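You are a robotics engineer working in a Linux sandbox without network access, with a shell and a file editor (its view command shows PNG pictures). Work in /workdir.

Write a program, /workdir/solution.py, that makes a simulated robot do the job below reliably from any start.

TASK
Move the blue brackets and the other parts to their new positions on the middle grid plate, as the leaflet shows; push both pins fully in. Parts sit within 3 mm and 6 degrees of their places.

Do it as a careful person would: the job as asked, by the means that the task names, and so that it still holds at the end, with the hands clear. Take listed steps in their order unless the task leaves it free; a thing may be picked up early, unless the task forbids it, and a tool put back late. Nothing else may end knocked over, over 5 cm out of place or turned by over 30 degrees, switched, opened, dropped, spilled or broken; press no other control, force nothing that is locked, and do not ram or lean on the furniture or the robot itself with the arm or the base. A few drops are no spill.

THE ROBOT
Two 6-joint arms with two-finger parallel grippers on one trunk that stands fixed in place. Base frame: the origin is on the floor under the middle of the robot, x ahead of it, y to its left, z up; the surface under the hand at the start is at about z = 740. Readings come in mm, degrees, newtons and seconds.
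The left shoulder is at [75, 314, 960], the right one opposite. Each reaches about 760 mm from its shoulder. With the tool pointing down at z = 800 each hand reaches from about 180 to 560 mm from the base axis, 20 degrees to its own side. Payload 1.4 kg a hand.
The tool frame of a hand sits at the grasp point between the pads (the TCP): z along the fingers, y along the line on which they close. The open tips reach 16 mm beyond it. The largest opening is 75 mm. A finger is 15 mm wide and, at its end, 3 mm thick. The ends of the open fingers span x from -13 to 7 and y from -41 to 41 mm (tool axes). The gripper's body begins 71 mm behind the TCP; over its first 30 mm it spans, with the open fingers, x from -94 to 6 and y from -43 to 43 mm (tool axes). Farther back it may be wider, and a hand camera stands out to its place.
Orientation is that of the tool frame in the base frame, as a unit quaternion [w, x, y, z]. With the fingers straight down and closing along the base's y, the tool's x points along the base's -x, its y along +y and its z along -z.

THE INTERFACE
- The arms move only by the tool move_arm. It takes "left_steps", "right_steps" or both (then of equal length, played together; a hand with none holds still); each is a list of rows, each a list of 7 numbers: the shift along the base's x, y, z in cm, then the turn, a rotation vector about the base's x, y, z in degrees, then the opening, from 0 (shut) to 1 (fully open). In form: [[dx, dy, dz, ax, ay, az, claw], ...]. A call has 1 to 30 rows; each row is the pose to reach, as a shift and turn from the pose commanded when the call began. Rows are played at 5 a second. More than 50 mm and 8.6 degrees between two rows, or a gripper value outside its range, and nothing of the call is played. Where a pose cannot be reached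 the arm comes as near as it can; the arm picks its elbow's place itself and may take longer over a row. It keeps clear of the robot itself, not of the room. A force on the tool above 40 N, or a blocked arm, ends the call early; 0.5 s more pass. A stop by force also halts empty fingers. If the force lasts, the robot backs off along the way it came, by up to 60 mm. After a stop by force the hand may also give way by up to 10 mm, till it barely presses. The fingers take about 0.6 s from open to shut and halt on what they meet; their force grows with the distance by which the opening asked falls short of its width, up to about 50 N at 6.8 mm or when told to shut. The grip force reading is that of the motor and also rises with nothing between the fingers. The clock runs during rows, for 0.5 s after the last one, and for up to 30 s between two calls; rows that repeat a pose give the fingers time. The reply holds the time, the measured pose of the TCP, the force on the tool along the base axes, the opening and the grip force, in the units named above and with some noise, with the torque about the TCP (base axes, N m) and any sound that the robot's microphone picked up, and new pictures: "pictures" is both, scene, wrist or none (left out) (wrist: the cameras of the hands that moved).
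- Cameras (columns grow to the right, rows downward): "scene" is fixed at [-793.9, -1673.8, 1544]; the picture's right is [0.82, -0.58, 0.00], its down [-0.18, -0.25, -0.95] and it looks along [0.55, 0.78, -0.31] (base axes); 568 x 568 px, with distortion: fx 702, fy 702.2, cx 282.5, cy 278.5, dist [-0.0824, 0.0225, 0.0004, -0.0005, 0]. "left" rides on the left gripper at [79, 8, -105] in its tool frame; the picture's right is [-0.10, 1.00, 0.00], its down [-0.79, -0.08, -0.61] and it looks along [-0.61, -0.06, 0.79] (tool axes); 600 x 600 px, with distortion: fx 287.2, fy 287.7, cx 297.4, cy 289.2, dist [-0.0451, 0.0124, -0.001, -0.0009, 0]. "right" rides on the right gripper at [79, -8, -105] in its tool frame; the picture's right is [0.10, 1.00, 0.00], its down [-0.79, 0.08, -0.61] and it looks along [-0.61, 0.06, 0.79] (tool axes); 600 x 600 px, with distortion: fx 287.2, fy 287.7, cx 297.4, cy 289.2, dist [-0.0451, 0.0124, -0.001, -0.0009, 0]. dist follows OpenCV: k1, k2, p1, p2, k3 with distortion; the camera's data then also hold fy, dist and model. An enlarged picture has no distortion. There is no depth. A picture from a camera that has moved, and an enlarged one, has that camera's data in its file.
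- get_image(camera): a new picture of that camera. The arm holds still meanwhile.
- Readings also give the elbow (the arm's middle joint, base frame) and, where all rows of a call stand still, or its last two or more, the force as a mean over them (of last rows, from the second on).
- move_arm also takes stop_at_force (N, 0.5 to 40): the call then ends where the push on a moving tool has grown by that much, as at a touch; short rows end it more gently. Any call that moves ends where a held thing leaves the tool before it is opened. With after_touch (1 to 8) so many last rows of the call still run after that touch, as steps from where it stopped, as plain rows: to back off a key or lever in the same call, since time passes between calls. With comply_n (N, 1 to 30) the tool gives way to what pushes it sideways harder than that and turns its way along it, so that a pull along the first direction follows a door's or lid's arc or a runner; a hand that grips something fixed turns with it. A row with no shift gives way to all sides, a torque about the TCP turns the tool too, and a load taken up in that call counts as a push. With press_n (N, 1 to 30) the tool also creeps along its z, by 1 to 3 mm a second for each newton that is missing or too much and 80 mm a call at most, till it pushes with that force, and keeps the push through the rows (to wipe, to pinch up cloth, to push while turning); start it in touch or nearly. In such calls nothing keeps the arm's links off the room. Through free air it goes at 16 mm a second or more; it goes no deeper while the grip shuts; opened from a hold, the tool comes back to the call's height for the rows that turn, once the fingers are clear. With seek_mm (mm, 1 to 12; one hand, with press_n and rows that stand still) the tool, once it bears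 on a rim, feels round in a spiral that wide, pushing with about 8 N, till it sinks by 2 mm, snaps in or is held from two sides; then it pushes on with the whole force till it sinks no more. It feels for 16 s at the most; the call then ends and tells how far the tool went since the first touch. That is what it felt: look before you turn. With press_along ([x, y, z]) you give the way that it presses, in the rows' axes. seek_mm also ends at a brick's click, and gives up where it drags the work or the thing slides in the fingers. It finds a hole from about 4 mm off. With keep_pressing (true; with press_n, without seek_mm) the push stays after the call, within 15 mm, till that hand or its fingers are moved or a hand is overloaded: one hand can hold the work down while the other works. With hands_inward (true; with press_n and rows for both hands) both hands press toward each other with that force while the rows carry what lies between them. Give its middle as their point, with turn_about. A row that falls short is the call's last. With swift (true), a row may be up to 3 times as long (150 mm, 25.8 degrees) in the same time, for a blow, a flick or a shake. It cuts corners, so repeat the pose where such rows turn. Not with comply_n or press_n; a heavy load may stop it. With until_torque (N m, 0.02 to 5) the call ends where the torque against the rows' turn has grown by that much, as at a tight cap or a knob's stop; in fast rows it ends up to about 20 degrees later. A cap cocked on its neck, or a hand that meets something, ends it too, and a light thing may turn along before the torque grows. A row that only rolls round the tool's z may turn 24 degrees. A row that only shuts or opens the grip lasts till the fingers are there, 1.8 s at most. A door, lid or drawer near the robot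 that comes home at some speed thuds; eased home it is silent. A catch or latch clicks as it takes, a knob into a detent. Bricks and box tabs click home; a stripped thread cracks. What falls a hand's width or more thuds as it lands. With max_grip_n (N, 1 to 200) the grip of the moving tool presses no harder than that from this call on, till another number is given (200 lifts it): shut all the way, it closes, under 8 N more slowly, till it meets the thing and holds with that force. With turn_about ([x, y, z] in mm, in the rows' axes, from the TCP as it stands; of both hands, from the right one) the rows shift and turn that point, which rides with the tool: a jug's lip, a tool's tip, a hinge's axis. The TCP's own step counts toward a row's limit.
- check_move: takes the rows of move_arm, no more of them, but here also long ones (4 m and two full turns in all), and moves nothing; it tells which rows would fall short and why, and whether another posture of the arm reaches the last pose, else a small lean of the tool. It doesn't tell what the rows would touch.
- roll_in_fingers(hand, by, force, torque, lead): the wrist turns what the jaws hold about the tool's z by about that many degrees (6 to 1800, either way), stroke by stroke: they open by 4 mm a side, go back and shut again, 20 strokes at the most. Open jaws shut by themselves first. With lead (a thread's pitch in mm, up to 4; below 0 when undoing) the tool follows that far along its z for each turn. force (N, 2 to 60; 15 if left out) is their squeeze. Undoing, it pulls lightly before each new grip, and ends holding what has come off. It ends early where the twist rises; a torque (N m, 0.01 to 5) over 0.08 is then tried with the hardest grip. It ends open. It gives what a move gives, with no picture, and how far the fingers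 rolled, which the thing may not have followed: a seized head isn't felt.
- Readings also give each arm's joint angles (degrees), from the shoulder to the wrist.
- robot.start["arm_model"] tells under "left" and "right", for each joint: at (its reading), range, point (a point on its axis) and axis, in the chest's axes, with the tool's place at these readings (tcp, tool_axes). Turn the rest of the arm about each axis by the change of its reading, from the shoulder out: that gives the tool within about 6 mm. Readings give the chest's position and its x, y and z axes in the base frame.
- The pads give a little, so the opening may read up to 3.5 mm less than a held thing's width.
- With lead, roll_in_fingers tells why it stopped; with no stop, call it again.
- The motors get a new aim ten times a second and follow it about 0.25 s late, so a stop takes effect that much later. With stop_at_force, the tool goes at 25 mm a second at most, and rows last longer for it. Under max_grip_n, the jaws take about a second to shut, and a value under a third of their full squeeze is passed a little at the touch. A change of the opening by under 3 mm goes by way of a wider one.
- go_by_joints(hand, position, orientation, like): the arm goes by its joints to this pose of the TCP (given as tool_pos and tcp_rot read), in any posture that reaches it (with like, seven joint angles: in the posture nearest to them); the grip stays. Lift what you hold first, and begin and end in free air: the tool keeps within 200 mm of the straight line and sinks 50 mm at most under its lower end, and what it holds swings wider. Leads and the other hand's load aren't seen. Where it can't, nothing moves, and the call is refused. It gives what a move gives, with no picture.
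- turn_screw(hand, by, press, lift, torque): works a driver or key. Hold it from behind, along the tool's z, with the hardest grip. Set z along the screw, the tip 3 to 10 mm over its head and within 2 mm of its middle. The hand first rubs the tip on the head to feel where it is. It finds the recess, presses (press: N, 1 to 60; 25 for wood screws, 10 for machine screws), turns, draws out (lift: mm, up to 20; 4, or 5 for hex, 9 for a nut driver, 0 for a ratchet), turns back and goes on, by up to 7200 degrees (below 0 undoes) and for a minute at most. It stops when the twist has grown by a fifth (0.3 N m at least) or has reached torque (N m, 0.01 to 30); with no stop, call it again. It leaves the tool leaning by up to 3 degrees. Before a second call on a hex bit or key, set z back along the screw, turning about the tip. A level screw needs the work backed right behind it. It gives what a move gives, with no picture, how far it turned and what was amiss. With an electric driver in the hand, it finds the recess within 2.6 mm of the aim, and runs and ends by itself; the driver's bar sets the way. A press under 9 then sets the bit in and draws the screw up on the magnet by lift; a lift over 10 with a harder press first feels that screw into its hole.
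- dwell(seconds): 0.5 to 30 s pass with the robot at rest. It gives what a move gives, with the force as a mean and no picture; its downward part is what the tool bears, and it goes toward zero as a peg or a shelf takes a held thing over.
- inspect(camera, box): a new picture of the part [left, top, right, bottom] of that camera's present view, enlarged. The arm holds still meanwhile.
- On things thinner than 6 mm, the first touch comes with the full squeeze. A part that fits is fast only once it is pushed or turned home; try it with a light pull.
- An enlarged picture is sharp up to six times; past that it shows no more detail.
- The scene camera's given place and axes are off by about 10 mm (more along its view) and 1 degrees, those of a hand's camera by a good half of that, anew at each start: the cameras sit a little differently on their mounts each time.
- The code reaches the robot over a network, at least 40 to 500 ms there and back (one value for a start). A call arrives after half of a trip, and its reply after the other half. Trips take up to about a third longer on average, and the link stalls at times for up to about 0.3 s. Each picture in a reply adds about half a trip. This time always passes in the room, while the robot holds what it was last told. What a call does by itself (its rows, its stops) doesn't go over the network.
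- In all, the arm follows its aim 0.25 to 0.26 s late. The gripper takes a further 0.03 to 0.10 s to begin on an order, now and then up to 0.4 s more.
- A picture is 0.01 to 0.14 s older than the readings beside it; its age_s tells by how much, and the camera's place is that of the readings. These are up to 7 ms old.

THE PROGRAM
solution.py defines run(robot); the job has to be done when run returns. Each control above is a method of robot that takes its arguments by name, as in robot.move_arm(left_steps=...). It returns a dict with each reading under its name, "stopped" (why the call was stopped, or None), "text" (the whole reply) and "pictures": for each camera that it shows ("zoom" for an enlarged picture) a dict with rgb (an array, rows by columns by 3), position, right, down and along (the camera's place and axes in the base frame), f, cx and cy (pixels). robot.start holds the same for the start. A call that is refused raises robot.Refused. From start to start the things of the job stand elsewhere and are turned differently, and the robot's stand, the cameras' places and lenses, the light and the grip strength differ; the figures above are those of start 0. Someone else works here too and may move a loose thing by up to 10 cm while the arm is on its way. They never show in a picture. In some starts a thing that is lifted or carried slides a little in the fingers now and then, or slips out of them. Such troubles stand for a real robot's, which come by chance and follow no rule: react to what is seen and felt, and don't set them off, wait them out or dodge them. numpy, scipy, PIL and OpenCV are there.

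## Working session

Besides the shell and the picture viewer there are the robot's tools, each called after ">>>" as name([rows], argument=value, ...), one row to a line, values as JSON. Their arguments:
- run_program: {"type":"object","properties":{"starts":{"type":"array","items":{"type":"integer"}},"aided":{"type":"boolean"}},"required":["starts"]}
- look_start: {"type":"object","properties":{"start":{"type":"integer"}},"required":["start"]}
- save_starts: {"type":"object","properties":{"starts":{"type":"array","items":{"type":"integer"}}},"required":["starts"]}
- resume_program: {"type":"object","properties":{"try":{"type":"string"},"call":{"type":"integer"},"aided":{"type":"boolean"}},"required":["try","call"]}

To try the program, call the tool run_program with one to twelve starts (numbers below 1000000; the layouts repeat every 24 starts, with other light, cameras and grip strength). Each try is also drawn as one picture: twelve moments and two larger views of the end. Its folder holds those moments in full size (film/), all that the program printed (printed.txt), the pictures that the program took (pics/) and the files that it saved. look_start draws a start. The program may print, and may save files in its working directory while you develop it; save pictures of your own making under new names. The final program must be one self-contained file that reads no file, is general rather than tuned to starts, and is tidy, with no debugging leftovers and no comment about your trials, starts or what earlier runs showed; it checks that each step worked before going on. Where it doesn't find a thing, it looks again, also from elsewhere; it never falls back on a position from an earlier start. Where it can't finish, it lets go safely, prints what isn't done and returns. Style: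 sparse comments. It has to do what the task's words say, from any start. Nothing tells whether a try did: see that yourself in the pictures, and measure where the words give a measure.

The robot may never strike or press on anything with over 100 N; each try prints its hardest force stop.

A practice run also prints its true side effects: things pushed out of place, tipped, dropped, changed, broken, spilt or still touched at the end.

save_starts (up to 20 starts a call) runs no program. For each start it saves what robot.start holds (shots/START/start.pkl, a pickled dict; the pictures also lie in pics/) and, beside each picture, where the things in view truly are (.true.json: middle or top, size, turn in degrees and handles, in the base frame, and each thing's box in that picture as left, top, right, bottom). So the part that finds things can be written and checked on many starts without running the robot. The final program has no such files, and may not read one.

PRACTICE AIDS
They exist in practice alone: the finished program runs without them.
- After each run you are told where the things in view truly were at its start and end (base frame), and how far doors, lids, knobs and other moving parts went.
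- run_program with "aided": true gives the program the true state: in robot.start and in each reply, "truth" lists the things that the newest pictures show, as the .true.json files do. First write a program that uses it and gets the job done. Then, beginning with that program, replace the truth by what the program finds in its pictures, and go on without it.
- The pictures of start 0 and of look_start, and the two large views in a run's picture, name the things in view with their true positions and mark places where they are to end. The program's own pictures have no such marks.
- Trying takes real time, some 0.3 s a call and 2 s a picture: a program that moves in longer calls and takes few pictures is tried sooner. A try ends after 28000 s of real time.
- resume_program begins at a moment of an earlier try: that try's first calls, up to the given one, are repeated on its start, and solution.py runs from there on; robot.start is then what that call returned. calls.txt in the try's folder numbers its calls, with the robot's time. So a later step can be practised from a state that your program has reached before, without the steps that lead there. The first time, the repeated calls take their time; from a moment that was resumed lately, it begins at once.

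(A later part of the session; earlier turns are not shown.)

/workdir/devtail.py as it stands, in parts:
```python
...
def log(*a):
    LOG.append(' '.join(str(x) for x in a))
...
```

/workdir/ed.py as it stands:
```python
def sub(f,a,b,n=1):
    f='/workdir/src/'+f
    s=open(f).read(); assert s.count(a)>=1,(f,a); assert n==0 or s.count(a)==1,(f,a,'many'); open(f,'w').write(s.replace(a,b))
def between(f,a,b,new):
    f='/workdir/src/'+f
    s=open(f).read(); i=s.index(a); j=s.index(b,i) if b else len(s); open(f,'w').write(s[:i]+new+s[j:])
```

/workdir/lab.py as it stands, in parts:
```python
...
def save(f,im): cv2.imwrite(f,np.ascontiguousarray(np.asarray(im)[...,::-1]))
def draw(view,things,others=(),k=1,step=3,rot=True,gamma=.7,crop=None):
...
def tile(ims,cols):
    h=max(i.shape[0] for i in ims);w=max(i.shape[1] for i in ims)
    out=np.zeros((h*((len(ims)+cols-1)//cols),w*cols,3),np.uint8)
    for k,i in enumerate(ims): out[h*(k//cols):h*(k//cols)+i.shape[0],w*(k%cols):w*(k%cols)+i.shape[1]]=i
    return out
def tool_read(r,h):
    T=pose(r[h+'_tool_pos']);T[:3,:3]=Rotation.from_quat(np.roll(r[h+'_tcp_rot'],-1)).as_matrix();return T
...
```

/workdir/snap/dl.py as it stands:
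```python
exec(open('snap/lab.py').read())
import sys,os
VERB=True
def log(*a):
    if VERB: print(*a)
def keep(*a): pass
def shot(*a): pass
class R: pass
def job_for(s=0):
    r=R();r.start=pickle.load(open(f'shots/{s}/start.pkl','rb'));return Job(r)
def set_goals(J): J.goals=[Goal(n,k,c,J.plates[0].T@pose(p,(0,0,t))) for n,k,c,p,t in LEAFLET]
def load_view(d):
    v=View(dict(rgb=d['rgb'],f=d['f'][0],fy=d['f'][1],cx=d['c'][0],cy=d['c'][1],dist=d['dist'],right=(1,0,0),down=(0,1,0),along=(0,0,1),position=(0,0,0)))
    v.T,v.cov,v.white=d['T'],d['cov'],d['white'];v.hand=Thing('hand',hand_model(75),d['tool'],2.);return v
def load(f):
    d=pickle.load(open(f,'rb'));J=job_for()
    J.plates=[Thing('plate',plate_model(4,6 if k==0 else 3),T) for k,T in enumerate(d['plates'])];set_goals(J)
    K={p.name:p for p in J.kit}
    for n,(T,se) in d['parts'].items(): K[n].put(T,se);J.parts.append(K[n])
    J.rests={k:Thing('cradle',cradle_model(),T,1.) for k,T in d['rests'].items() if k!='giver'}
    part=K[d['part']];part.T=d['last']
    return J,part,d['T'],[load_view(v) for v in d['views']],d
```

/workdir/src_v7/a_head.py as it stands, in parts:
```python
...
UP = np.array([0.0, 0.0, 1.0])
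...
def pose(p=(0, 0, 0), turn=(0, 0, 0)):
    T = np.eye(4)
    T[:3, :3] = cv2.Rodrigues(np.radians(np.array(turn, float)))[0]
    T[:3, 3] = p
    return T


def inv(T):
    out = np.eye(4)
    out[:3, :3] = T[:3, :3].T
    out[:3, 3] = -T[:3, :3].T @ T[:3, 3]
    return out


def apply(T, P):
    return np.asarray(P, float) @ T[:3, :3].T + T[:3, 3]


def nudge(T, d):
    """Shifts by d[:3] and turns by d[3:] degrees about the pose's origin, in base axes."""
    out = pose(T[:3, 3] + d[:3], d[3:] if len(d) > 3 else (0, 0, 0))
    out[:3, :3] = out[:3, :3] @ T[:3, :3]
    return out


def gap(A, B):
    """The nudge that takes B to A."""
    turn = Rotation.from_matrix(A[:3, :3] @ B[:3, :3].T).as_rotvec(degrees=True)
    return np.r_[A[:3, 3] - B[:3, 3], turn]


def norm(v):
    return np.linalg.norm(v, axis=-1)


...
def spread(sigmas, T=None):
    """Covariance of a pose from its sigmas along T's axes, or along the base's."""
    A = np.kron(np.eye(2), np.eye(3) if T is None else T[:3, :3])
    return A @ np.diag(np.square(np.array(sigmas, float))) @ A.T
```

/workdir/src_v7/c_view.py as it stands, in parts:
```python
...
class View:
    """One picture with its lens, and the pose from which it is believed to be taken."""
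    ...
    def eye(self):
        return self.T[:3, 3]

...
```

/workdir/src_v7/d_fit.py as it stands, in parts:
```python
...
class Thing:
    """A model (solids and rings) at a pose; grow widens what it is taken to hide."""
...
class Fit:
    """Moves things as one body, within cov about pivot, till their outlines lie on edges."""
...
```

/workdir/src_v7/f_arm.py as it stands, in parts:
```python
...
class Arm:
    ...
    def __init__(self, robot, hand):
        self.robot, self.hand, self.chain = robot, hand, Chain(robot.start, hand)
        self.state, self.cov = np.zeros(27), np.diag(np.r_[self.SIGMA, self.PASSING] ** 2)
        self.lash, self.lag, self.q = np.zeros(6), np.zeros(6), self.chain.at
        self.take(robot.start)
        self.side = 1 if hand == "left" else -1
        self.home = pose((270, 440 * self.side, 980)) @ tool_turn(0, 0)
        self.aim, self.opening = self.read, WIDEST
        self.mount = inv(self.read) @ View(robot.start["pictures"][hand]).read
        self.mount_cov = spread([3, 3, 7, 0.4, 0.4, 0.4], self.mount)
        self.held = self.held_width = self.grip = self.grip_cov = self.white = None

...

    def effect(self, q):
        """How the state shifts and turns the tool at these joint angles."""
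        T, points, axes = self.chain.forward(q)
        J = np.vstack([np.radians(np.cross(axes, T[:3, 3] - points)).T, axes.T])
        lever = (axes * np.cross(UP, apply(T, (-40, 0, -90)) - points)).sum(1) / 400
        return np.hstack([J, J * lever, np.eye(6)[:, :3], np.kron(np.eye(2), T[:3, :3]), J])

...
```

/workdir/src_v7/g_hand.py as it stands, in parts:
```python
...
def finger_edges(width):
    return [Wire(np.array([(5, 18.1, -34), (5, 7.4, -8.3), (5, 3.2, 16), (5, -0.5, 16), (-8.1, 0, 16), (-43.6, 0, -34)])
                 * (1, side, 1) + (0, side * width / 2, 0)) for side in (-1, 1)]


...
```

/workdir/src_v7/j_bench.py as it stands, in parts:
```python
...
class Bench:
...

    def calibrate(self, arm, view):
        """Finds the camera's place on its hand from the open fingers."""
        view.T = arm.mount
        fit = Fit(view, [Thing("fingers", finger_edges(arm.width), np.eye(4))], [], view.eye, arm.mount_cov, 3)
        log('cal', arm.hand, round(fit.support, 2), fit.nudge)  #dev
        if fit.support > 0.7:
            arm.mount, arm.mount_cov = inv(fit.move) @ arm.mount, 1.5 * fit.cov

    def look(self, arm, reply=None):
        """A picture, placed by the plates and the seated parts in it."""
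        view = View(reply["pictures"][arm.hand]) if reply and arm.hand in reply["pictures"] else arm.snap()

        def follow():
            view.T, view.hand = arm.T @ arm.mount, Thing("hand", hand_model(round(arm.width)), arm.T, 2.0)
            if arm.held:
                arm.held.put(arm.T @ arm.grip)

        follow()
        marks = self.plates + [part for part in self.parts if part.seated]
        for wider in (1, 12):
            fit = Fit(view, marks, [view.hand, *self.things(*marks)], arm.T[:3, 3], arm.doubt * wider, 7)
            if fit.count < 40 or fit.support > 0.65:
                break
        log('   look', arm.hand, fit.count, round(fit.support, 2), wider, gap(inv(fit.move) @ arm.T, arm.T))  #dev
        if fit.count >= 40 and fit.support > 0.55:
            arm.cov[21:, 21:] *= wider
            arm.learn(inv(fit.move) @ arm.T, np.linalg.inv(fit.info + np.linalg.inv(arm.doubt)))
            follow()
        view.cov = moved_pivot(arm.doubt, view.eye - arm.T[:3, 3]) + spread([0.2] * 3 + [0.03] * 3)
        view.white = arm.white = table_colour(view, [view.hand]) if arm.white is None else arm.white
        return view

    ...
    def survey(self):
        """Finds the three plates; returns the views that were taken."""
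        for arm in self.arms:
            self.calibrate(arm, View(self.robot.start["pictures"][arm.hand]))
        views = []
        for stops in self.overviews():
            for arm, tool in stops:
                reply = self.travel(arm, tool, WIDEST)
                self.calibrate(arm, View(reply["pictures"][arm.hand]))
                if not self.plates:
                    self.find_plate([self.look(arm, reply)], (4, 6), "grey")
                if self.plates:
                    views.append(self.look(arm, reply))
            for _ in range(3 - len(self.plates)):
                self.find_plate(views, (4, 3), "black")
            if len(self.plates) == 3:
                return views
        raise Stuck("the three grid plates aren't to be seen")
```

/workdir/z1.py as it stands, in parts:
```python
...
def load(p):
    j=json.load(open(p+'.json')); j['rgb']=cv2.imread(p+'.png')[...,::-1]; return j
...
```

```bash
cd /workdir && cat dl.py | head -40; ls runs/030_start46/pics | head -20; head -8 runs/030_start46/calls.txt | cut -c1-200; grep -l "^cal.* 0\.[5-7]\|^cal.* 0\.8[0-7]" runs/0[123]*/log.txt | while read f; do echo $f; grep "^cal" $f; done
```

```text
exec(open('lab.py').read())
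import sys,os
VERB=True
def log(*a):
    if VERB: print(*a)
def keep(*a): pass
def shot(*a): pass
class R: pass
def job_for(s=0):
    r=R();r.start=pickle.load(open(f'shots/{s}/start.pkl','rb'));return Job(r)
def set_goals(J): J.goals=[Goal(n,k,c,J.plates[0].T@pose(p,(0,0,t))) for n,k,c,p,t in LEAFLET]
def load_view(d):
    v=View(dict(rgb=d['rgb'],f=d['f'][0],fy=d['f'][1],cx=d['c'][0],cy=d['c'][1],dist=d['dist'],right=(1,0,0),down=(0,1,0),along=(0,0,1),position=(0,0,0)))
    v.T,v.cov,v.white=d['T'],d['cov'],d['white'];v.hand=Thing('hand',hand_model(75),d['tool'],2.);return v
def load(f):
    d=pickle.load(open(f,'rb'));J=job_for()
    J.plates=[Thing('grey' if k==0 else 'black',plate_model(4,6 if k==0 else 3),T) for k,T in enumerate(d['plates'])];set_goals(J)
    K={p.name:p for p in J.kit}
    for n,(T,se) in d['parts'].items(): K[n].put(T,se);J.parts.append(K[n])
    J.rests={k:Thing('cradle',cradle_model(),T,1.) for k,T in d['rests'].items() if k!='giver'}
    part=K[d['part']];part.T=d['last']
    return J,part,d['T'],[load_view(v) for v in d['views']],d
000_left.json
000_left.png
000_right.json
000_right.png
000_scene.json
000_scene.png
002_right.json
002_right.png
004_right.json
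004_right.png
007_left.json
007_left.png
008_left.json
008_left.png
012_right.json
012_right.png
013_zoom.json
013_zoom.png
014_right.json
014_right.png
1 2.4 s move_arm
2 7.0 s move_arm
3 10.9 s move_arm
4 13.7 s move_arm
5 17.9 s move_arm
6 21.2 s move_arm
7 26.9 s move_arm
8 29.9 s move_arm
runs/014_start13/log.txt
cal left 0.95 [-7.   1.9  2.1  0.  -0.2 -0.3]
cal right 0.93 [ 0.5 -2.2  3.5  0.2  0.1  0.2]
cal right 0.96 [-0.1  0.  -0.1 -0.   0.   0. ]
cal right 0.98 [ 0.   0.3 -0.   0.1 -0.   0.1]
cal left 0.97 [-0.   0.1 -0.   0.  -0.   0. ]
cal left 0.98 [-0.  -0.1 -0.1 -0.   0.  -0. ]
runs/014_start14/log.txt
cal left 0.91 [-2.2 -6.1 10.5  0.5 -0.1 -0.2]
cal right 0.91 [ 3.1 -1.9 -0.8  0.1 -0.3  0.1]
cal right 0.97 [-0.1 -0.1 -0.1 -0.1  0.  -0. ]
cal right 0.97 [ 0.  0.  0. -0. -0.  0.]
cal left 0.88 [-0.  -0.6 -0.  -0.1  0.1 -0.2]
cal left 0.92 [ 0.2 -0.2  0.2 -0.  -0.1 -0.1]
runs/016_start15/log.txt
cal left 0.98 [ 0.7 -1.8  1.7 -0.3 -0.1  0.3]
cal right 0.86 [-4.9  3.9  9.3 -0.2  0.1  0. ]
cal right 0.92 [-0.1 -0.1 -0.3  0.   0.1 -0.1]
cal right 0.93 [ 0.   0.3 -0.1  0.1 -0.   0.1]
cal left 0.97 [ 0.  -0.1  0.  -0.  -0.  -0. ]
cal left 0.98 [ 0.  -0.1  0.  -0.  -0.  -0. ]
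runs/016_start16/log.txt
cal left 0.97 [-4.1  4.6  6.6  0.2 -0.1 -0.7]
cal right 0.97 [10.4 -0.3 -5.3  0.1  0.5 -0. ]
cal right 0.99 [-0.3 -0.1 -0.4 -0.   0.2  0. ]
cal right 0.99 [-0.  0. -0.  0.  0.  0.]
cal left 0.97 [ 0.1 -0.2  0.  -0.  -0.1 -0.1]
cal left 0.98 [ 0.1 -0.4  0.  -0.1 -0.  -0.1]
runs/017_start15/log.txt
cal left 0.98 [ 0.7 -1.8  1.7 -0.3 -0.1  0.3]
cal right 0.87 [-4.9  3.9  9.3 -0.2  0.1  0. ]
cal right 0.92 [-0.2  0.1 -0.3  0.   0.1 -0. ]
cal right 0.93 [ 0.1  0.4 -0.1  0.1 -0.   0.1]
cal left 0.97 [ 0.  -0.1  0.  -0.  -0.  -0. ]
cal left 0.99 [ 0. -0.  0. -0. -0. -0.]
runs/018_start18/log.txt
cal left 0.94 [ 4.3  4.5 -3.7  0.1 -0.  -0.3]
cal right 0.92 [-0.7  2.6 -1.3  0.7  0.3 -0.3]
cal right 0.96 [-0.2  0.4 -0.3  0.1  0.1  0.1]
cal right 0.98 [-0.1  0.3 -0.1  0.1  0.1  0.1]
cal left 0.97 [-0.1  0.3 -0.2  0.   0.   0.1]
cal left 0.97 [-0.   0.  -0.1  0.   0.   0. ]
runs/018_start19/log.txt
cal left 0.87 [-5.4 -2.   6.9 -0.3  0.   0.1]
cal right 0.9 [-4.3 -2.2 -6.   0.2 -0.1  0.3]
cal right 0.97 [-0.2  0.1 -0.3 -0.   0.1  0.1]
cal right 0.98 [-0.1  0.2 -0.1  0.   0.   0.1]
cal left 0.93 [-0.  -0.3 -0.1 -0.1  0.  -0.1]
cal left 0.94 [-0.1 -0.4 -0.1 -0.1  0.1 -0.1]
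runs/018_start21/log.txt
cal left 0.95 [ 2.9  2.7 -3.6  0.2 -0.2 -0.4]
cal right 0.95 [-7.8  1.8  3.3  0.6 -0.3 -0.4]
cal right 0.97 [-0.1  0.4 -0.3  0.1  0.1  0.1]
cal right 0.97 [-0.   0.3 -0.1  0.1  0.   0.1]
cal left 0.98 [ 0.  -0.1  0.  -0.  -0.  -0. ]
cal left 0.98 [ 0.1 -0.1  0.  -0.  -0.  -0. ]
runs/019_start20/log.txt
cal left 0.92 [ 6.7 -2.6 -8.4 -0.4  0.5  0.3]
cal right 0.86 [-5.8  1.4  2.9  0.3 -0.3 -0.2]
cal right 0.94 [ 0.1  0.  -0.2 -0.  -0.1  0. ]
cal right 0.97 [ 0.2  0.2  0.1  0.  -0.1  0.1]
cal left 0.98 [-0.4 -0.2 -0.2 -0.1  0.2 -0. ]
cal left 0.96 [-0.1 -0.2 -0.  -0.1  0.1 -0.1]
runs/019_start23/log.txt
cal left 0.93 [11.1 -1.1  3.6 -0.   0.5  0.1]
cal right 0.92 [-5.4  4.8 -0.9  0.2  0.2 -0.1]
cal right 0.96 [-0.2  0.3 -0.3  0.1  0.1  0.1]
cal right 0.97 [-0.1  0.2 -0.1  0.   0.1  0.1]
cal left 0.98 [-0.1 -0.2  0.1 -0.1  0.  -0.1]
cal left 0.98 [-0.1  0.1  0.   0.   0.   0. ]
runs/019_start24/log.txt
cal left 0.95 [ 7.6 -1.  -4.7 -0.1  0.3  0. ]
cal right 0.94 [-7.2 -2.1 -9.3  0.6  0.   0.1]
cal right 0.98 [-0.3  0.3 -0.4  0.1  0.2  0.1]
cal right 0.96 [-0.2  0.2 -0.1  0.   0.1  0.1]
cal left 0.96 [-0.1 -0.2 -0.2 -0.   0.1 -0.1]
cal left 0.97 [-0.  -0.1 -0.  -0.   0.  -0. ]
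runs/019_start25/log.txt
cal left 0.93 [ 3.  -3.2 -2.   0.1 -0.1  0.1]
cal right 0.89 [ 3.8 -0.9 -8.   0.6  0.3 -0.3]
cal right 0.98 [-0.2  0.1 -0.2  0.   0.1  0. ]
cal right 0.99 [-0.1  0.2 -0.1  0.   0.1  0.1]
cal left 0.96 [ 0.  -0.2  0.  -0.  -0.  -0.1]
cal left 0.96 [ 0.  -0.1 -0.  -0.  -0.  -0. ]
runs/019_start26/log.txt
cal left 0.91 [ 0.5 -5.4 -0.5  0.1  0.1  0.1]
cal right 0.87 [-4.9  5.3  9.6  0.1  0.4 -0.1]
cal right 0.92 [-0.2  0.  -0.3  0.   0.1 -0. ]
cal right 0.92 [-0.2  0.5 -0.2  0.1  0.1  0.2]
cal left 0.95 [-0.1 -0.5 -0.1 -0.1  0.1 -0.1]
cal left 0.97 [-0.  -0.6 -0.1 -0.1  0.1 -0.2]
runs/019_start39/log.txt
cal left 0.97 [-2.1  0.3  0.1  0.1  0.2 -0.2]
cal right 0.94 [10.  -4.3 -0.5  0.6 -0.1 -0.2]
cal right 0.96 [ 0.1  0.3  0.1  0.1 -0.1  0.1]
cal right 0.94 [ 0.1 -0.1  0.  -0.  -0.  -0. ]
cal left 0.97 [-0.2 -0.3 -0.2 -0.   0.1 -0.1]
cal left 1.0 [-0.1 -0.2 -0.  -0.   0.  -0.1]
runs/019_start43/log.txt
cal left 0.98 [-0.9  3.   0.6 -0.2 -0.2  0. ]
cal right 0.96 [ 1.8  1.7 -1.6  0.1  0.2 -0.1]
cal right 0.98 [-0.2  0.1 -0.2  0.   0.1  0. ]
cal right 0.98 [-0.1  0.1 -0.1  0.   0.1  0. ]
cal left 0.99 [ 0.1  0.   0.1  0.  -0.1  0. ]
cal left 0.97 [ 0.  0.  0.  0. -0.  0.]
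runs/020_start114/log.txt
cal left 0.89 [ 3.   0.3 -2.1 -0.2  0.1 -0. ]
cal right 0.9 [-7.2  3.9  2.7  0.6 -0.2 -0.4]
cal right 0.94 [-0.1  0.1 -0.2  0.   0.1 -0. ]
cal right 0.95 [-0.1  0.3 -0.1  0.1  0.1  0.1]
cal left 0.97 [ 0.1 -0.3  0.  -0.  -0.  -0.1]
cal left 0.97 [ 0.  -0.3  0.  -0.  -0.  -0.1]
runs/020_start116/log.txt
cal left 0.98 [ 5.4  6.1 -4.4 -0.5  0.3  0.1]
cal right 0.97 [11.   1.2  0.9  0.2  0.5 -0.1]
cal right 0.95 [-0.   0.4 -0.1  0.1  0.1  0.1]
cal right 0.96 [ 0.   0.2 -0.   0.1  0.   0.1]
cal left 0.97 [-0.1 -0.1 -0.1 -0.   0.1 -0. ]
cal left 0.99 [ 0. -0.  0. -0. -0. -0.]
runs/020_start97/log.txt
cal left 0.94 [-3.3 -0.9 -1.9  0.1 -0.1 -0.2]
cal right 0.96 [ 4.9  4.6 -7.9  0.3  0.5 -0.1]
cal right 0.93 [-0.2  0.4 -0.3  0.1  0.1  0.1]
cal right 0.94 [-0.1  0.3 -0.1  0.1  0.1  0.1]
cal left 0.94 [-0.1 -0.4 -0.1 -0.1  0.1 -0.1]
cal left 0.96 [ 0.  -0.3 -0.  -0.1 -0.  -0.1]
runs/020_start98/log.txt
cal left 0.96 [ 2.2  1.4 -6.7 -0.5 -0.2  0.2]
cal right 0.96 [ 5.2 -1.8 -6.3  0.5  0.3 -0.2]
cal right 0.97 [-0.1  0.1 -0.3  0.   0.1  0.1]
cal right 0.98 [-0.   0.1 -0.1  0.   0.   0. ]
cal left 0.99 [ 0.1 -0.2  0.  -0.1 -0.1 -0.1]
cal left 0.98 [ 0.1 -0.1  0.  -0.  -0.  -0. ]
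runs/021_start125/log.txt
cal left 0.93 [-4.7 -0.6  3.1  0.3 -0.1 -0.3]
cal right 0.96 [ 0.1  0.5 -4.3  0.1  0.2  0.2]
cal right 0.98 [-0.2  0.2 -0.3  0.   0.2  0.1]
cal right 0.98 [-0.1  0.3 -0.1  0.   0.1  0.1]
cal left 0.98 [-0.   0.   0.1  0.  -0.  -0. ]
cal left 0.99 [ 0.  -0.2  0.1 -0.  -0.  -0.1]
runs/021_start131/log.txt
cal left 0.85 [-5.1 -0.   6.3  0.3 -0.1 -0.3]
cal right 0.88 [-3.7  3.4  8.6 -0.2 -0.2  0.1]
cal right 0.97 [-0.   0.3 -0.1  0.1  0.   0.1]
cal right 0.95 [ 0.1  0.3  0.   0.  -0.   0.1]
cal left 0.94 [ 0.   0.   0.2  0.1 -0.  -0. ]
cal left 0.95 [-0.  -0.2 -0.1 -0.   0.  -0.1]
runs/021_start140/log.txt
cal left 0.98 [-1.7  2.4 -3.1 -0.1 -0.2 -0.3]
cal right 0.89 [-1.  -0.1  7.9  0.   0.6  0.2]
cal right 0.94 [-0.3 -0.1 -0.3 -0.   0.2 -0. ]
cal right 0.98 [-0.1  0.2 -0.2  0.   0.1  0.1]
cal left 0.97 [ 0.1 -0.4 -0.  -0.1 -0.  -0.1]
cal left 0.99 [ 0.1 -0.3  0.1 -0.1 -0.  -0.1]
runs/022_start145/log.txt
cal left 0.95 [-10.1  -1.3  12.2  -0.4  -0.    0. ]
cal right 0.93 [ 0.6 -1.4 -5.3 -0.1  0.3  0.3]
cal right 0.99 [-0.4 -0.2 -0.5 -0.1  0.2  0. ]
cal right 0.99 [-0.1  0.1 -0.2 -0.   0.1  0. ]
cal left 0.95 [-0.  -0.1  0.  -0.1  0.  -0. ]
cal left 0.96 [-0.1 -0.2  0.  -0.   0.  -0. ]
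runs/022_start148/log.txt
cal left 0.94 [ 1.8 -2.4 -6.1  0.2  0.5 -0.3]
cal right 0.94 [ 5.4 -0.7 -5.2 -0.  -0.   0.3]
cal right 0.97 [-0.1  0.1 -0.1  0.   0.   0.1]
cal right 0.98 [ 0.   0.3 -0.1  0.1  0.   0.1]
cal left 0.97 [-0.2 -0.4 -0.2 -0.1  0.1 -0.1]
cal left 0.96 [-0.1 -0.4 -0.1 -0.1  0.1 -0.1]
runs/022_start150/log.txt
cal left 0.94 [ 0.1 -4.3 -0.6  0.2  0.7 -0.1]
cal right 0.89 [-10.1  -3.1   3.3  -0.   -0.3   0.4]
cal right 0.95 [-0.1 -0.1 -0.2 -0.1  0.   0. ]
cal right 0.97 [-0.1  0.  -0.1 -0.   0.1  0. ]
cal left 0.96 [-0.1 -0.3 -0.2 -0.1  0.1 -0.1]
cal left 0.96 [-0.  -0.3 -0.1 -0.1  0.  -0.1]
runs/022_start153/log.txt
cal left 0.92 [ 0.5  2.3 11.2  0.2  0.6 -0.4]
cal right 0.91 [  1.3   1.  -10.6   0.4  -0.2  -0.1]
cal right 0.95 [-0.   0.6 -0.1  0.1  0.1  0.2]
cal right 0.97 [ 0.1  0.4 -0.   0.1 -0.   0.1]
cal left 0.96 [-0.1  0.  -0.2  0.1  0.1 -0. ]
cal left 0.96 [-0.1 -0.  -0.1  0.   0.  -0. ]
runs/022_start154/log.txt
cal left 0.92 [-7.  -1.5  4.  -0.1  0.4 -0.1]
cal right 0.89 [ 0.2 -3.   2.8  0.6 -0.3 -0.1]
cal right 0.93 [ 0.2  0.2  0.1  0.1 -0.1  0. ]
cal right 0.97 [ 0.1  0.4  0.   0.1 -0.   0.1]
cal left 0.96 [-0.2 -0.2 -0.3 -0.   0.1 -0.1]
cal left 0.96 [-0.1 -0.1 -0.1 -0.   0.1 -0. ]
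runs/022_start157/log.txt
cal left 0.92 [-2.5  1.5  2.1 -0.1  0.2 -0.1]
cal right 0.91 [ 0.5 -2.6 -3.9 -0.1 -0.3  0.4]
cal right 0.98 [-0.1 -0.  -0.1 -0.1  0.   0.1]
cal right 0.96 [ 0.1  0.2  0.   0.  -0.   0.1]
cal left 0.97 [-0.1  0.2  0.2  0.1 -0.   0.1]
cal left 0.97 [-0.1 -0.3 -0.  -0.1  0.  -0.1]
runs/022_start161/log.txt
cal left 0.89 [ 4.1 -3.7 -9.5  0.1  0.2 -0.1]
cal right 0.93 [  4.7  -5.7 -12.2   0.6   0.3   0.1]
cal right 0.99 [-0.2 -0.  -0.3 -0.   0.1  0. ]
cal right 0.98 [-0.1  0.1 -0.1  0.   0.1  0. ]
cal left 0.94 [-0.  -0.2 -0.3 -0.1  0.1 -0.1]
cal left 0.96 [-0.  -0.3 -0.1 -0.1  0.  -0.1]
runs/023_start50/log.txt
cal left 0.93 [-2.5 -0.5 11.1 -0.3  0.5  0.1]
cal right 0.88 [-1.1  2.2 -1.7  0.2  0.  -0.1]
cal right 0.95 [-0.1  0.2 -0.2  0.1  0.1  0.1]
cal right 0.96 [-0.1  0.4 -0.1  0.1  0.1  0.2]
cal left 0.94 [-0.1 -0.3 -0.1 -0.1  0.1 -0.1]
cal left 0.95 [-0.1 -0.2 -0.1 -0.   0.1 -0. ]
runs/023_start57/log.txt
cal left 0.89 [-0.5 -0.3  5.2  0.1  0.6 -0.3]
cal right 0.91 [-0.1  0.6 -1.5  0.2  0.4  0.1]
cal right 0.97 [-0.5  0.3 -0.5  0.   0.3  0.1]
cal right 0.98 [-0.   0.1 -0.1  0.   0.   0. ]
cal left 0.95 [-0.2 -0.5 -0.4 -0.1  0.2 -0.1]
cal left 0.95 [-0.1 -0.5 -0.2 -0.1  0.1 -0.1]
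runs/023_start63/log.txt
cal left 0.95 [-3.8 -1.3  6.  -0.2 -0.1  0.1]
cal right 0.94 [-3.5 -4.6  4.3 -0.4 -0.2  0.6]
cal right 0.97 [ 0.  -0.4 -0.  -0.1 -0.  -0.1]
cal right 0.99 [-0.  -0.1 -0.  -0.   0.   0. ]
cal left 0.98 [-0.  -0.2 -0.1 -0.1  0.  -0. ]
cal left 0.97 [ 0.  -0.3  0.  -0.1 -0.  -0.1]
runs/023_start66/log.txt
cal left 0.62 [ 0.5  2.4 -5.8 -0.2 -0.1  0.1]
cal right 0.94 [ 4.7 -1.2 -1.   0.   0.3  0.2]
cal right 0.97 [-0.1  0.2 -0.1  0.1  0.1  0.1]
cal right 0.97 [-0.   0.2 -0.   0.   0.   0.1]
cal left 0.98 [  5.5   4.6 -13.5  -0.3  -0.4  -0.1]
cal left 0.98 [ 0.1  0.   0.1 -0.  -0.   0. ]
runs/023_start71/log.txt
cal left 0.97 [ 3.3  3.2 -2.   0.2 -0.3 -0.2]
cal right 0.9 [ 0.6  4.3  7.6  0.3  0.2 -0.4]
cal right 0.95 [-0.2  0.4 -0.1  0.1  0.1  0.1]
cal right 0.95 [ 0.   0.4  0.   0.1 -0.   0.1]
cal left 0.99 [ 0.2  0.1  0.1  0.  -0.1  0. ]
cal left 0.99 [ 0.1 -0.   0.1 -0.  -0.1 -0. ]
runs/026_start77/log.txt
cal left 0.87 [-8.6 -2.1  1.7 -0.3  0.2  0.2]
cal right 0.92 [-7.9  6.9 -4.6 -0.1 -0.2  0.1]
cal right 0.93 [-0.   0.5 -0.2  0.1  0.1  0.2]
cal right 0.93 [ 0.   0.4 -0.1  0.1  0.   0.1]
cal left 0.95 [ 0.2 -0.6 -0.4 -0.2 -0.  -0.2]
cal left 0.95 [ 0.  -0.3 -0.1 -0.1  0.  -0.1]
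runs/026_start83/log.txt
cal left 0.94 [-7.5  0.6  6.2  0.  -0.2 -0. ]
cal right 0.95 [-5.7 -1.7  8.8  0.1 -0.1  0.2]
cal right 0.96 [ 0.2 -0.1  0.  -0.  -0.1 -0.1]
cal right 0.98 [ 0.1  0.1  0.1  0.  -0.1  0. ]
cal left 0.97 [ 0.2 -0.1  0.1 -0.  -0.1 -0. ]
cal left 0.96 [ 0.  -0.1 -0.  -0.  -0.  -0. ]
runs/026_start86/log.txt
cal left 0.99 [ 4.8  4.7 -8.  -0.1 -0.5 -0.2]
cal right 0.9 [-0.1  5.2 -1.   0.1  0.2 -0. ]
cal right 0.93 [-0.   0.6 -0.3  0.1  0.1  0.2]
cal right 0.94 [-0.   0.6 -0.2  0.1  0.1  0.2]
cal left 0.98 [ 0.2 -0.1  0.  -0.  -0.1 -0. ]
cal left 0.98 [ 0.1  0.1  0.1  0.  -0.1  0. ]
runs/026_start92/log.txt
cal left 0.91 [-4.6 -3.4 -1.8  0.1  0.3 -0.2]
cal right 0.95 [ 5.3 -1.  -3.8  0.2  0.6  0.2]
cal right 0.96 [-0.3  0.  -0.4 -0.   0.2  0. ]
cal right 0.98 [-0.1  0.3 -0.1  0.1  0.1  0.1]
cal left 0.94 [-0.3 -0.5 -0.3 -0.1  0.2 -0.2]
cal left 0.94 [-0.1 -0.4 -0.1 -0.1  0.1 -0.1]
runs/029_start89/log.txt
cal left 0.94 [-1.9 -1.4  4.  -0.5  0.2  0.2]
cal right 0.81 [-1.1  4.9  3.2  0.3 -0.2 -0. ]
cal right 0.93 [-1.1  1.3  1.6  0.1  0.2  0.6]
cal right 0.94 [-0.1  0.4  0.1  0.   0.   0.2]
cal left 0.96 [-0.1 -0.1 -0.2 -0.   0.1 -0. ]
cal left 0.96 [-0.1 -0.3 -0.1 -0.1  0.1 -0.1]
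runs/030_start28/log.txt
cal left 0.9 [ 6.8  0.2 -5.4  0.1  0.2 -0.1]
cal right 0.9 [-2.2 -1.2 -4.8  0.7 -0.2 -0.3]
cal right 0.96 [-0.1  0.2 -0.1  0.1  0.   0. ]
cal right 0.92 [ 0.   0.2 -0.   0.  -0.   0.1]
cal left 0.98 [ 0.1 -0.5  0.6  0.  -0.1 -0.2]
cal left 0.97 [ 0.1  0.1  0.2  0.  -0.1  0. ]
runs/030_start30/log.txt
cal left 0.94 [ 0.6 -1.6 -5.5 -0.3 -0.1 -0. ]
cal right 0.9 [-0.2  2.3 -8.4 -0.1  0.3  0.2]
cal right 0.96 [-0.3  0.4 -0.5  0.1  0.3  0.2]
cal right 0.97 [-0.2  0.1 -0.2  0.   0.1  0. ]
cal left 0.96 [ 0.1 -0.5 -0.1 -0.1 -0.  -0.2]
cal left 0.98 [ 0.  -0.4 -0.  -0.1  0.  -0.1]
runs/030_start33/log.txt
cal left 0.95 [-3.5 -2.4  4.6  0.3 -0.2 -0.1]
cal right 0.9 [-7.2  2.3  1.   0.5 -0.4 -0.1]
cal right 0.93 [ 0.1  0.4 -0.   0.1 -0.   0.1]
cal right 0.95 [ 0.1  0.4  0.   0.1 -0.   0.1]
cal left 0.96 [ 0.2 -0.   0.1  0.  -0.1 -0. ]
cal left 0.98 [ 0.1 -0.1  0.  -0.  -0.  -0. ]
runs/030_start40/log.txt
cal left 0.92 [ 6.  -4.5 -4.6  0.1  0.3  0.1]
cal right 0.93 [ 2.5  0.5 -3.4  0.1  0.1  0.1]
cal right 0.96 [-0.3  0.6 -0.5  0.1  0.3  0.2]
cal right 0.97 [-0.1  0.3 -0.1  0.1  0.1  0.1]
cal left 0.96 [-0.2 -0.2 -0.2 -0.1  0.1 -0.1]
cal left 0.96 [-0.1 -0.2 -0.1 -0.   0.1 -0.1]
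runs/030_start45/log.txt
cal left 0.93 [-7.1 -0.9  9.5  0.5 -0.2 -0.1]
cal right 0.92 [-1.7  1.6 -7.8  0.3  0.  -0.1]
cal right 0.97 [-0.1  0.3 -0.2  0.1  0.1  0.1]
cal right 0.97 [-0.   0.3 -0.1  0.1  0.   0.1]
cal left 0.95 [ 0.2  0.1  0.1  0.  -0.1  0. ]
cal left 0.97 [ 0.1  0.2  0.   0.1 -0.1  0.1]
runs/030_start46/log.txt
cal left 0.59 [-1.3 -4.7  1.  -0.2  0.4  0.4]
cal right 0.91 [-0.6 -3.1  6.   0.2  0.   0.1]
cal right 0.95 [-0.  -0.2 -0.1 -0.   0.  -0.1]
cal right 0.97 [-0. -0. -0. -0.  0. -0.]
cal left 0.8 [ 1.8 -5.1 -4.6  0.2  0.2  0.1]
cal left 0.59 [-0.3 -0.1 -0.4  0.   0.2 -0.1]
```

```bash
cd /workdir && cat lab.py | head -30; cat runs/030_start46/pics/007_left.json | head -c 600; echo; python3 - <<'E'
import pickle
c=pickle.load(open('/workdir/runs/030_start46/calls.pkl','rb'))
for i in range(9): print(i+1,c[i][0],c[i][3],c[i][2].get('left_gripper_width'),c[i][2].get('right_gripper_width'))
E
nproc
```

```text
import glob,pickle,time,json
exec(''.join(open(f).read() for f in sorted(glob.glob('/workdir/src/[a-y]_*.py'))))
def save(f,im): cv2.imwrite(f,np.ascontiguousarray(np.asarray(im)[...,::-1]))
def draw(view,things,others=(),k=1,step=3,rot=True,gamma=.7,crop=None):
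    im=(255*(view.rgb/255)**gamma).astype(np.uint8)
    im=cv2.resize(im,None,fx=k,fy=k,interpolation=cv2.INTER_CUBIC)
    o=Outline(view,things,others,np.zeros(3),step)
    if len(o.uv):
        off,w=o.measure(view,2.5)
        for p,f,ww in zip(o.uv,off,w):
            c=(0,255,0) if ww>0 and abs(f)<.8 else (255,0,255)
            q=(p+.5)*k-.5
            cv2.circle(im,(int(q[0]*16),int(q[1]*16)),10,c,-1,cv2.LINE_AA,4)
    if crop is not None:
        c=(view.project(np.array(crop[0],float))*k).astype(int);h=crop[1]//2
        im=cv2.copyMakeBorder(im,h,h,h,h,cv2.BORDER_CONSTANT);c=np.clip(c,0,im.shape[0]-2*h)
        im=im[c[1]:c[1]+2*h,c[0]:c[0]+2*h]
    return im[::-1,::-1] if rot else im
def tile(ims,cols):
    h=max(i.shape[0] for i in ims);w=max(i.shape[1] for i in ims)
    out=np.zeros((h*((len(ims)+cols-1)//cols),w*cols,3),np.uint8)
    for k,i in enumerate(ims): out[h*(k//cols):h*(k//cols)+i.shape[0],w*(k%cols):w*(k%cols)+i.shape[1]]=i
    return out
def tool_read(r,h):
    T=pose(r[h+'_tool_pos']);T[:3,:3]=Rotation.from_quat(np.roll(r[h+'_tcp_rot'],-1)).as_matrix();return T
np.set_printoptions(precision=2,suppress=True,linewidth=170)
{"position": [325.8, 138.6, 1081.5], "right": [0.1024, 0.9945, 0.0223], "down": [0.6032, -0.0799, 0.7935], "along": [0.791, -0.0679, -0.6081], "f": 287.2, "cx": 297.4, "cy": 289.2, "fy": 287.7, "dist": [-0.0451, 0.0124, -0.001, -0.0009, 0], "model": "radial", "age_s": 0.025}
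1 move_arm [] 75.1 74.9
2 move_arm ['right'] 75.1 74.9
3 move_arm ['right'] 75.1 74.9
4 move_arm [] 75.1 74.9
5 move_arm ['left'] 75.1 74.9
6 move_arm ['left'] 75.1 74.9
7 move_arm [] 75.1 74.9
8 move_arm ['right'] 75.1 74.9
9 inspect ['zoom'] None None
2
```

```bash
cd /workdir && cat > c1.py <<'E'
exec(open('lab.py').read())
import os
def pic(f):
    d=json.load(open(f[:-4]+'.json'));d['rgb']=cv2.imread(f)[...,::-1];return d
def cal_set(run):
    """per hand: nominal mount, pictures"""
    out={}
    c=pickle.load(open(run+'/calls.pkl','rb'))
    for h in('left','right'):
        fs=sorted(glob.glob(f'{run}/pics/*_{h}.png'))[:3]
        k=[i for i,x in enumerate(c) if h in x[3]][0]
        m=inv(tool_read(c[k][2],h))@View(pic(fs[1])).read
        out[h]=m,fs,c[k][2][h+'_gripper_width']
    return out
if __name__=='__main__':
    m,fs,w=cal_set('runs/030_start46')['left']
    F=Thing('f',finger_edges(w),np.eye(4));ims=[]
    rng=np.random.default_rng(0)
    for f in fs:
        v=View(pic(f));res=[]
        cov=spread([3,3,7,.4,.4,.4],m)
        for k in range(12):
            v.T=nudge(m,rng.multivariate_normal(np.zeros(6),cov)*(k>0))
            fit=Fit(v,[F],[],v.eye,cov,3);T=inv(fit.move)@v.T
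            res.append((fit.support,k,T));
        res.sort(key=lambda r:-r[0])
        print(f,[(round(s,2),k,tuple((gap(T,m)[:3]@m[:3,:3]).round(1).tolist())) for s,k,T in res[:3]+[r for r in res if r[1]==0]])
        for T in(res[0][2],[r for r in res if r[1]==0][0][2]):
            v.T=T;ims.append(draw(v,[F],k=1.5,step=6)[:520,100:800])
    save('o.png',tile(ims,2))
E
python3 c1.py
```

```text
runs/030_start46/pics/000_left.png [(np.float64(0.91), 11, (9.4, -3.2, 17.7)), (np.float64(0.9), 1, (8.8, -3.1, 17.6)), (np.float64(0.9), 7, (7.9, -3.9, 17.6)), (np.float64(0.59), 0, (7.0, -2.5, 11.8))]
runs/030_start46/pics/007_left.png [(np.float64(0.81), 5, (5.8, -0.7, 2.6)), (np.float64(0.8), 8, (6.5, -1.2, 2.7)), (np.float64(0.8), 10, (4.2, -2.5, 2.5)), (np.float64(0.79), 0, (5.5, -1.8, 4.8))]
runs/030_start46/pics/008_left.png [(np.float64(0.96), 10, (8.6, -2.8, 17.7)), (np.float64(0.95), 4, (8.8, -3.5, 17.8)), (np.float64(0.95), 6, (8.5, -3.0, 17.7)), (np.float64(0.59), 0, (4.0, -1.0, -3.7))]
```

View /workdir/o.png

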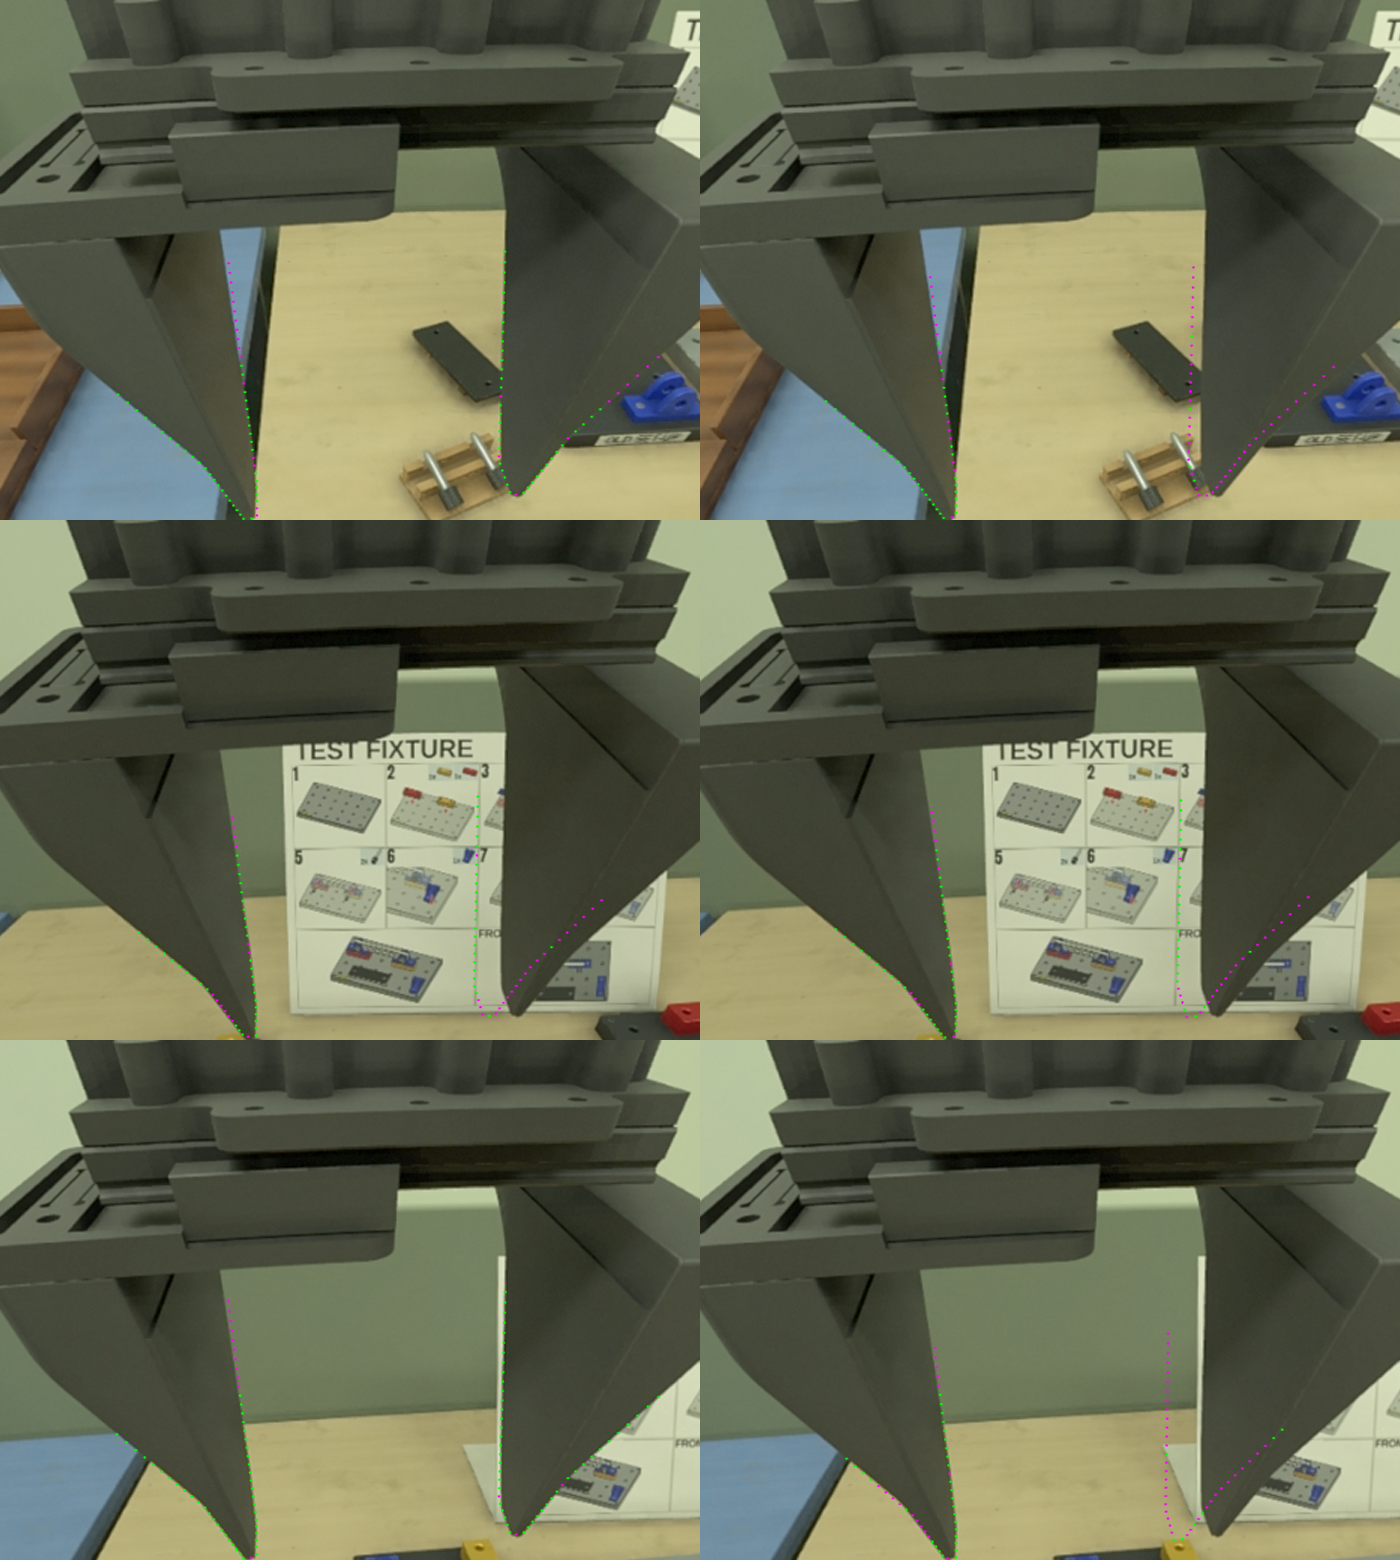

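```bash
cd /workdir && cat > c2.py <<'E'
exec(open('c1.py').read().split("if __name__")[0])
def cal(nominal,views,w,seeds,sig):
    F=Thing('f',finger_edges(w),np.eye(4));out=[]
    for s in seeds:
        mount,cov,sup=nominal@pose(s),spread(sig,nominal),[]
        for v in views:
            v.T=mount;fit=Fit(v,[F],[],v.eye,cov,3)
            if fit.support>.7: mount,cov=inv(fit.move)@mount,1.5*fit.cov
            sup.append(fit.support)
        out.append((np.mean(sup),mount,sup))
    return out
if __name__=='__main__':
    seen={};rows=[]
    for run in sorted(glob.glob('runs/0*')):
        s=run.split('start')[-1]
        if s in seen or int(run[5:8])<14 or not os.path.exists(run+'/calls.pkl') or not os.path.exists(run+'/pics/000_left.png'): continue
        if not open(run+'/log.txt').read().startswith('cal'): continue
        try: S=cal_set(run)
        except Exception as e: continue
        seen[s]=1
        for h,(m,fs,w) in S.items():
            if abs(w-75)>1: continue
            V=[View(pic(f)) for f in fs];t=time.time()
            o=cal(m,V,w,[(0,0,z) for z in(0,-8,8,-16,16,-24,24)],[4,4,7,.4,.4,.4])
            b=max(o,key=lambda x:x[0]);d=gap(b[1],m).reshape(2,3)@m[:3,:3]
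            rows.append((s,h,d.ravel(),b[0],[x[0] for x in o],[norm(apply(inv(x[1])@b[1],[(0,0,0)]))[0] for x in o],b[1],m))
    pickle.dump(rows,open('cal_rows.pkl','wb'))
    D=np.array([r[2] for r in rows]);print(len(D),D.mean(0),D.std(0),D.min(0),D.max(0),time.time()-t)
    print(np.sort([r[3] for r in rows])[:10])
    print('seeds that reach the best:',np.bincount([sum(np.array(r[4])>r[3]-.04) for r in rows]))
    for r in rows:
        if sum(np.array(r[4])>r[3]-.04)<4: print(r[0],r[1],r[2],np.array(r[4]))
E
time python3 c2.py
```

```text
142 [ 0.02 -0.7   1.53 -0.18  0.03  0.02] [3.4  3.79 6.96 0.35 0.28 0.32] [ -7.11 -11.52 -15.74  -0.85  -0.6   -0.62] [10.64 10.79 17.75  0.6   0.72  0.83] 0.6028177738189697
[0.91 0.91 0.91 0.91 0.92 0.92 0.92 0.92 0.92 0.92]
seeds that reach the best: [ 0  0  0  0  3 29 53 57]
real	2m14.699s
user	3m27.175s
sys	0m3.270s
```

```bash
cd /workdir && cp -r src src_v8 && python3 - <<'E'
from ed import *
sub('f_arm.py','''        self.mount = inv(self.read) @ View(robot.start["pictures"][hand]).read
        self.mount_cov = spread([3, 3, 7, 0.4, 0.4, 0.4], self.mount)
''','''        self.mount = self.given_mount = inv(self.read) @ View(robot.start["pictures"][hand]).read
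        self.finger_views = []
''')
sub('f_arm.py','''    def effect(self, q):
''','''    def calibrate(self, reply):
        """Finds the camera's place on the hand from the open fingers, in this picture and the earlier ones."""
        self.finger_views.append((View(reply["pictures"][self.hand]), finger_edges(self.width)))
        options = []
        for ahead in range(-24, 25, 8):
            mount, score = self.given_mount @ pose(ahead * UP), -abs(ahead) / 500
            cov = spread([4, 4, 7, 0.4, 0.4, 0.4], mount)
            for view, edges in self.finger_views:
                view.T = mount
                fit = Fit(view, [Thing("fingers", edges, np.eye(4))], [], view.eye, cov, 3)
                score += fit.support / len(self.finger_views)
                if fit.support > 0.7:
                    mount, cov = inv(fit.move) @ mount, 1.5 * fit.cov
            options.append((score, mount))
        self.mount = max(options, key=lambda option: option[0])[1]
        log('cal', self.hand, round(max(o[0] for o in options), 2), gap(self.mount, self.given_mount))  #dev

    def effect(self, q):
''')
between('j_bench.py','    def calibrate(self, arm, view):','    def look(self, arm','')
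sub('j_bench.py','self.calibrate(arm, View(self.robot.start["pictures"][arm.hand]))','arm.calibrate(self.robot.start)')
sub('j_bench.py','self.calibrate(arm, View(reply["pictures"][arm.hand]))','arm.calibrate(reply)')
E
cat ed.py; grep -n "def look" -B6 -A3 src/j_bench.py; grep -n "in the way" runs/030_start33/log.txt | head -3; n=$(grep -n "in the way" runs/030_start33/log.txt | head -1 | cut -d: -f1); sed -n "$((n-5)),$((n))p" runs/030_start33/log.txt | sed 's/  */ /g' | cut -c1-200; grep -n '!!' runs/030_start33/log.txt | cut -c1-220
```

```text
def sub(f,a,b,n=1):
    f='/workdir/src/'+f
    s=open(f).read(); assert s.count(a)>=1,(f,a); assert n==0 or s.count(a)==1,(f,a,'many'); open(f,'w').write(s.replace(a,b))
def between(f,a,b,new):
    f='/workdir/src/'+f
    s=open(f).read(); i=s.index(a); j=s.index(b,i) if b else len(s); open(f,'w').write(s[:i]+new+s[j:])
54-                arm.unbend()
55-            else:
56-                arm.lag = 0.35 * gap(arm.aim, arm.read)
57-                return reply
58-        raise Trouble("the arm is blocked on its way")
59-
60:    def look(self, arm, reply=None):
61-        """A picture, placed by the plates and the seated parts in it."""
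62-        view = View(reply["pictures"][arm.hand]) if reply and arm.hand in reply["pictures"] else arm.snap()
63-
628:TROUBLE something is in the way of the fingers 342
645:TROUBLE something is in the way of the fingers 355
662:TROUBLE something is in the way of the fingers 368
 guess [388.2 -41.7 756.4] [-0.5 0.6 -0.7] 3 0.48 394
 guess [377.5 -43.3 750.4] [0.7 0.7 0. ] 207 0.98 393 [shot 109]
first pillar -> first pillar left c4.9 w20 at[-2. 0.8 17. ] from [377.5 -43.3 750.4] z[-0.4 -0.6 -0.7] tilt0 to [444.9 114. 760. ] call 338
 look left 183 0.98 1 [ 0. 2.2 -2.4 0.5 0.1 0.2]
 there 79 0.94 [-0.4 -0.6 -0.4 -0.4 0.4 0.1] [shot 110]
TROUBLE something is in the way of the fingers 342
212:   !! call 87 stopped in row 2 (right hand): the held thing left the tool; the commanded pose is now the measured one | 
258:   !! call 114 TEST DROP at [434.7, 5.8, 873.8] w 0.1
447:   !! call 231 TEST DROP at [455.0, 144.6, 830.1] w 0.0
525:   !! call 277 TEST DROP at [606.8, 343.0, 794.9] w 27.9
559:   !! call 297 TEST DROP at [504.4, -6.0, 883.4] w 0.0
598:   !! call 322 None | heard: thud
599:   !! call 324 stopped in row 5 (left hand): the force on the tool passed its limit at 42 N (the readings are from after the stop) (hand on the other arm); the comma | 
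600:   !! call 325 stopped in row 8 (left hand): the force on the tool passed its limit at 50 N (the readings are from after the stop) (hand on the other arm); the comma | 
604:   !! call 327 stopped in row 8 (left hand): the force on the tool passed its limit at 49 N (the readings are from after the stop) (hand on the other arm); the comma | 
605:   !! call 328 stopped in row 9 (right hand): the force on the tool passed its limit at 44 N (the readings are from after the stop) (hand on the other arm); the comm | 
```

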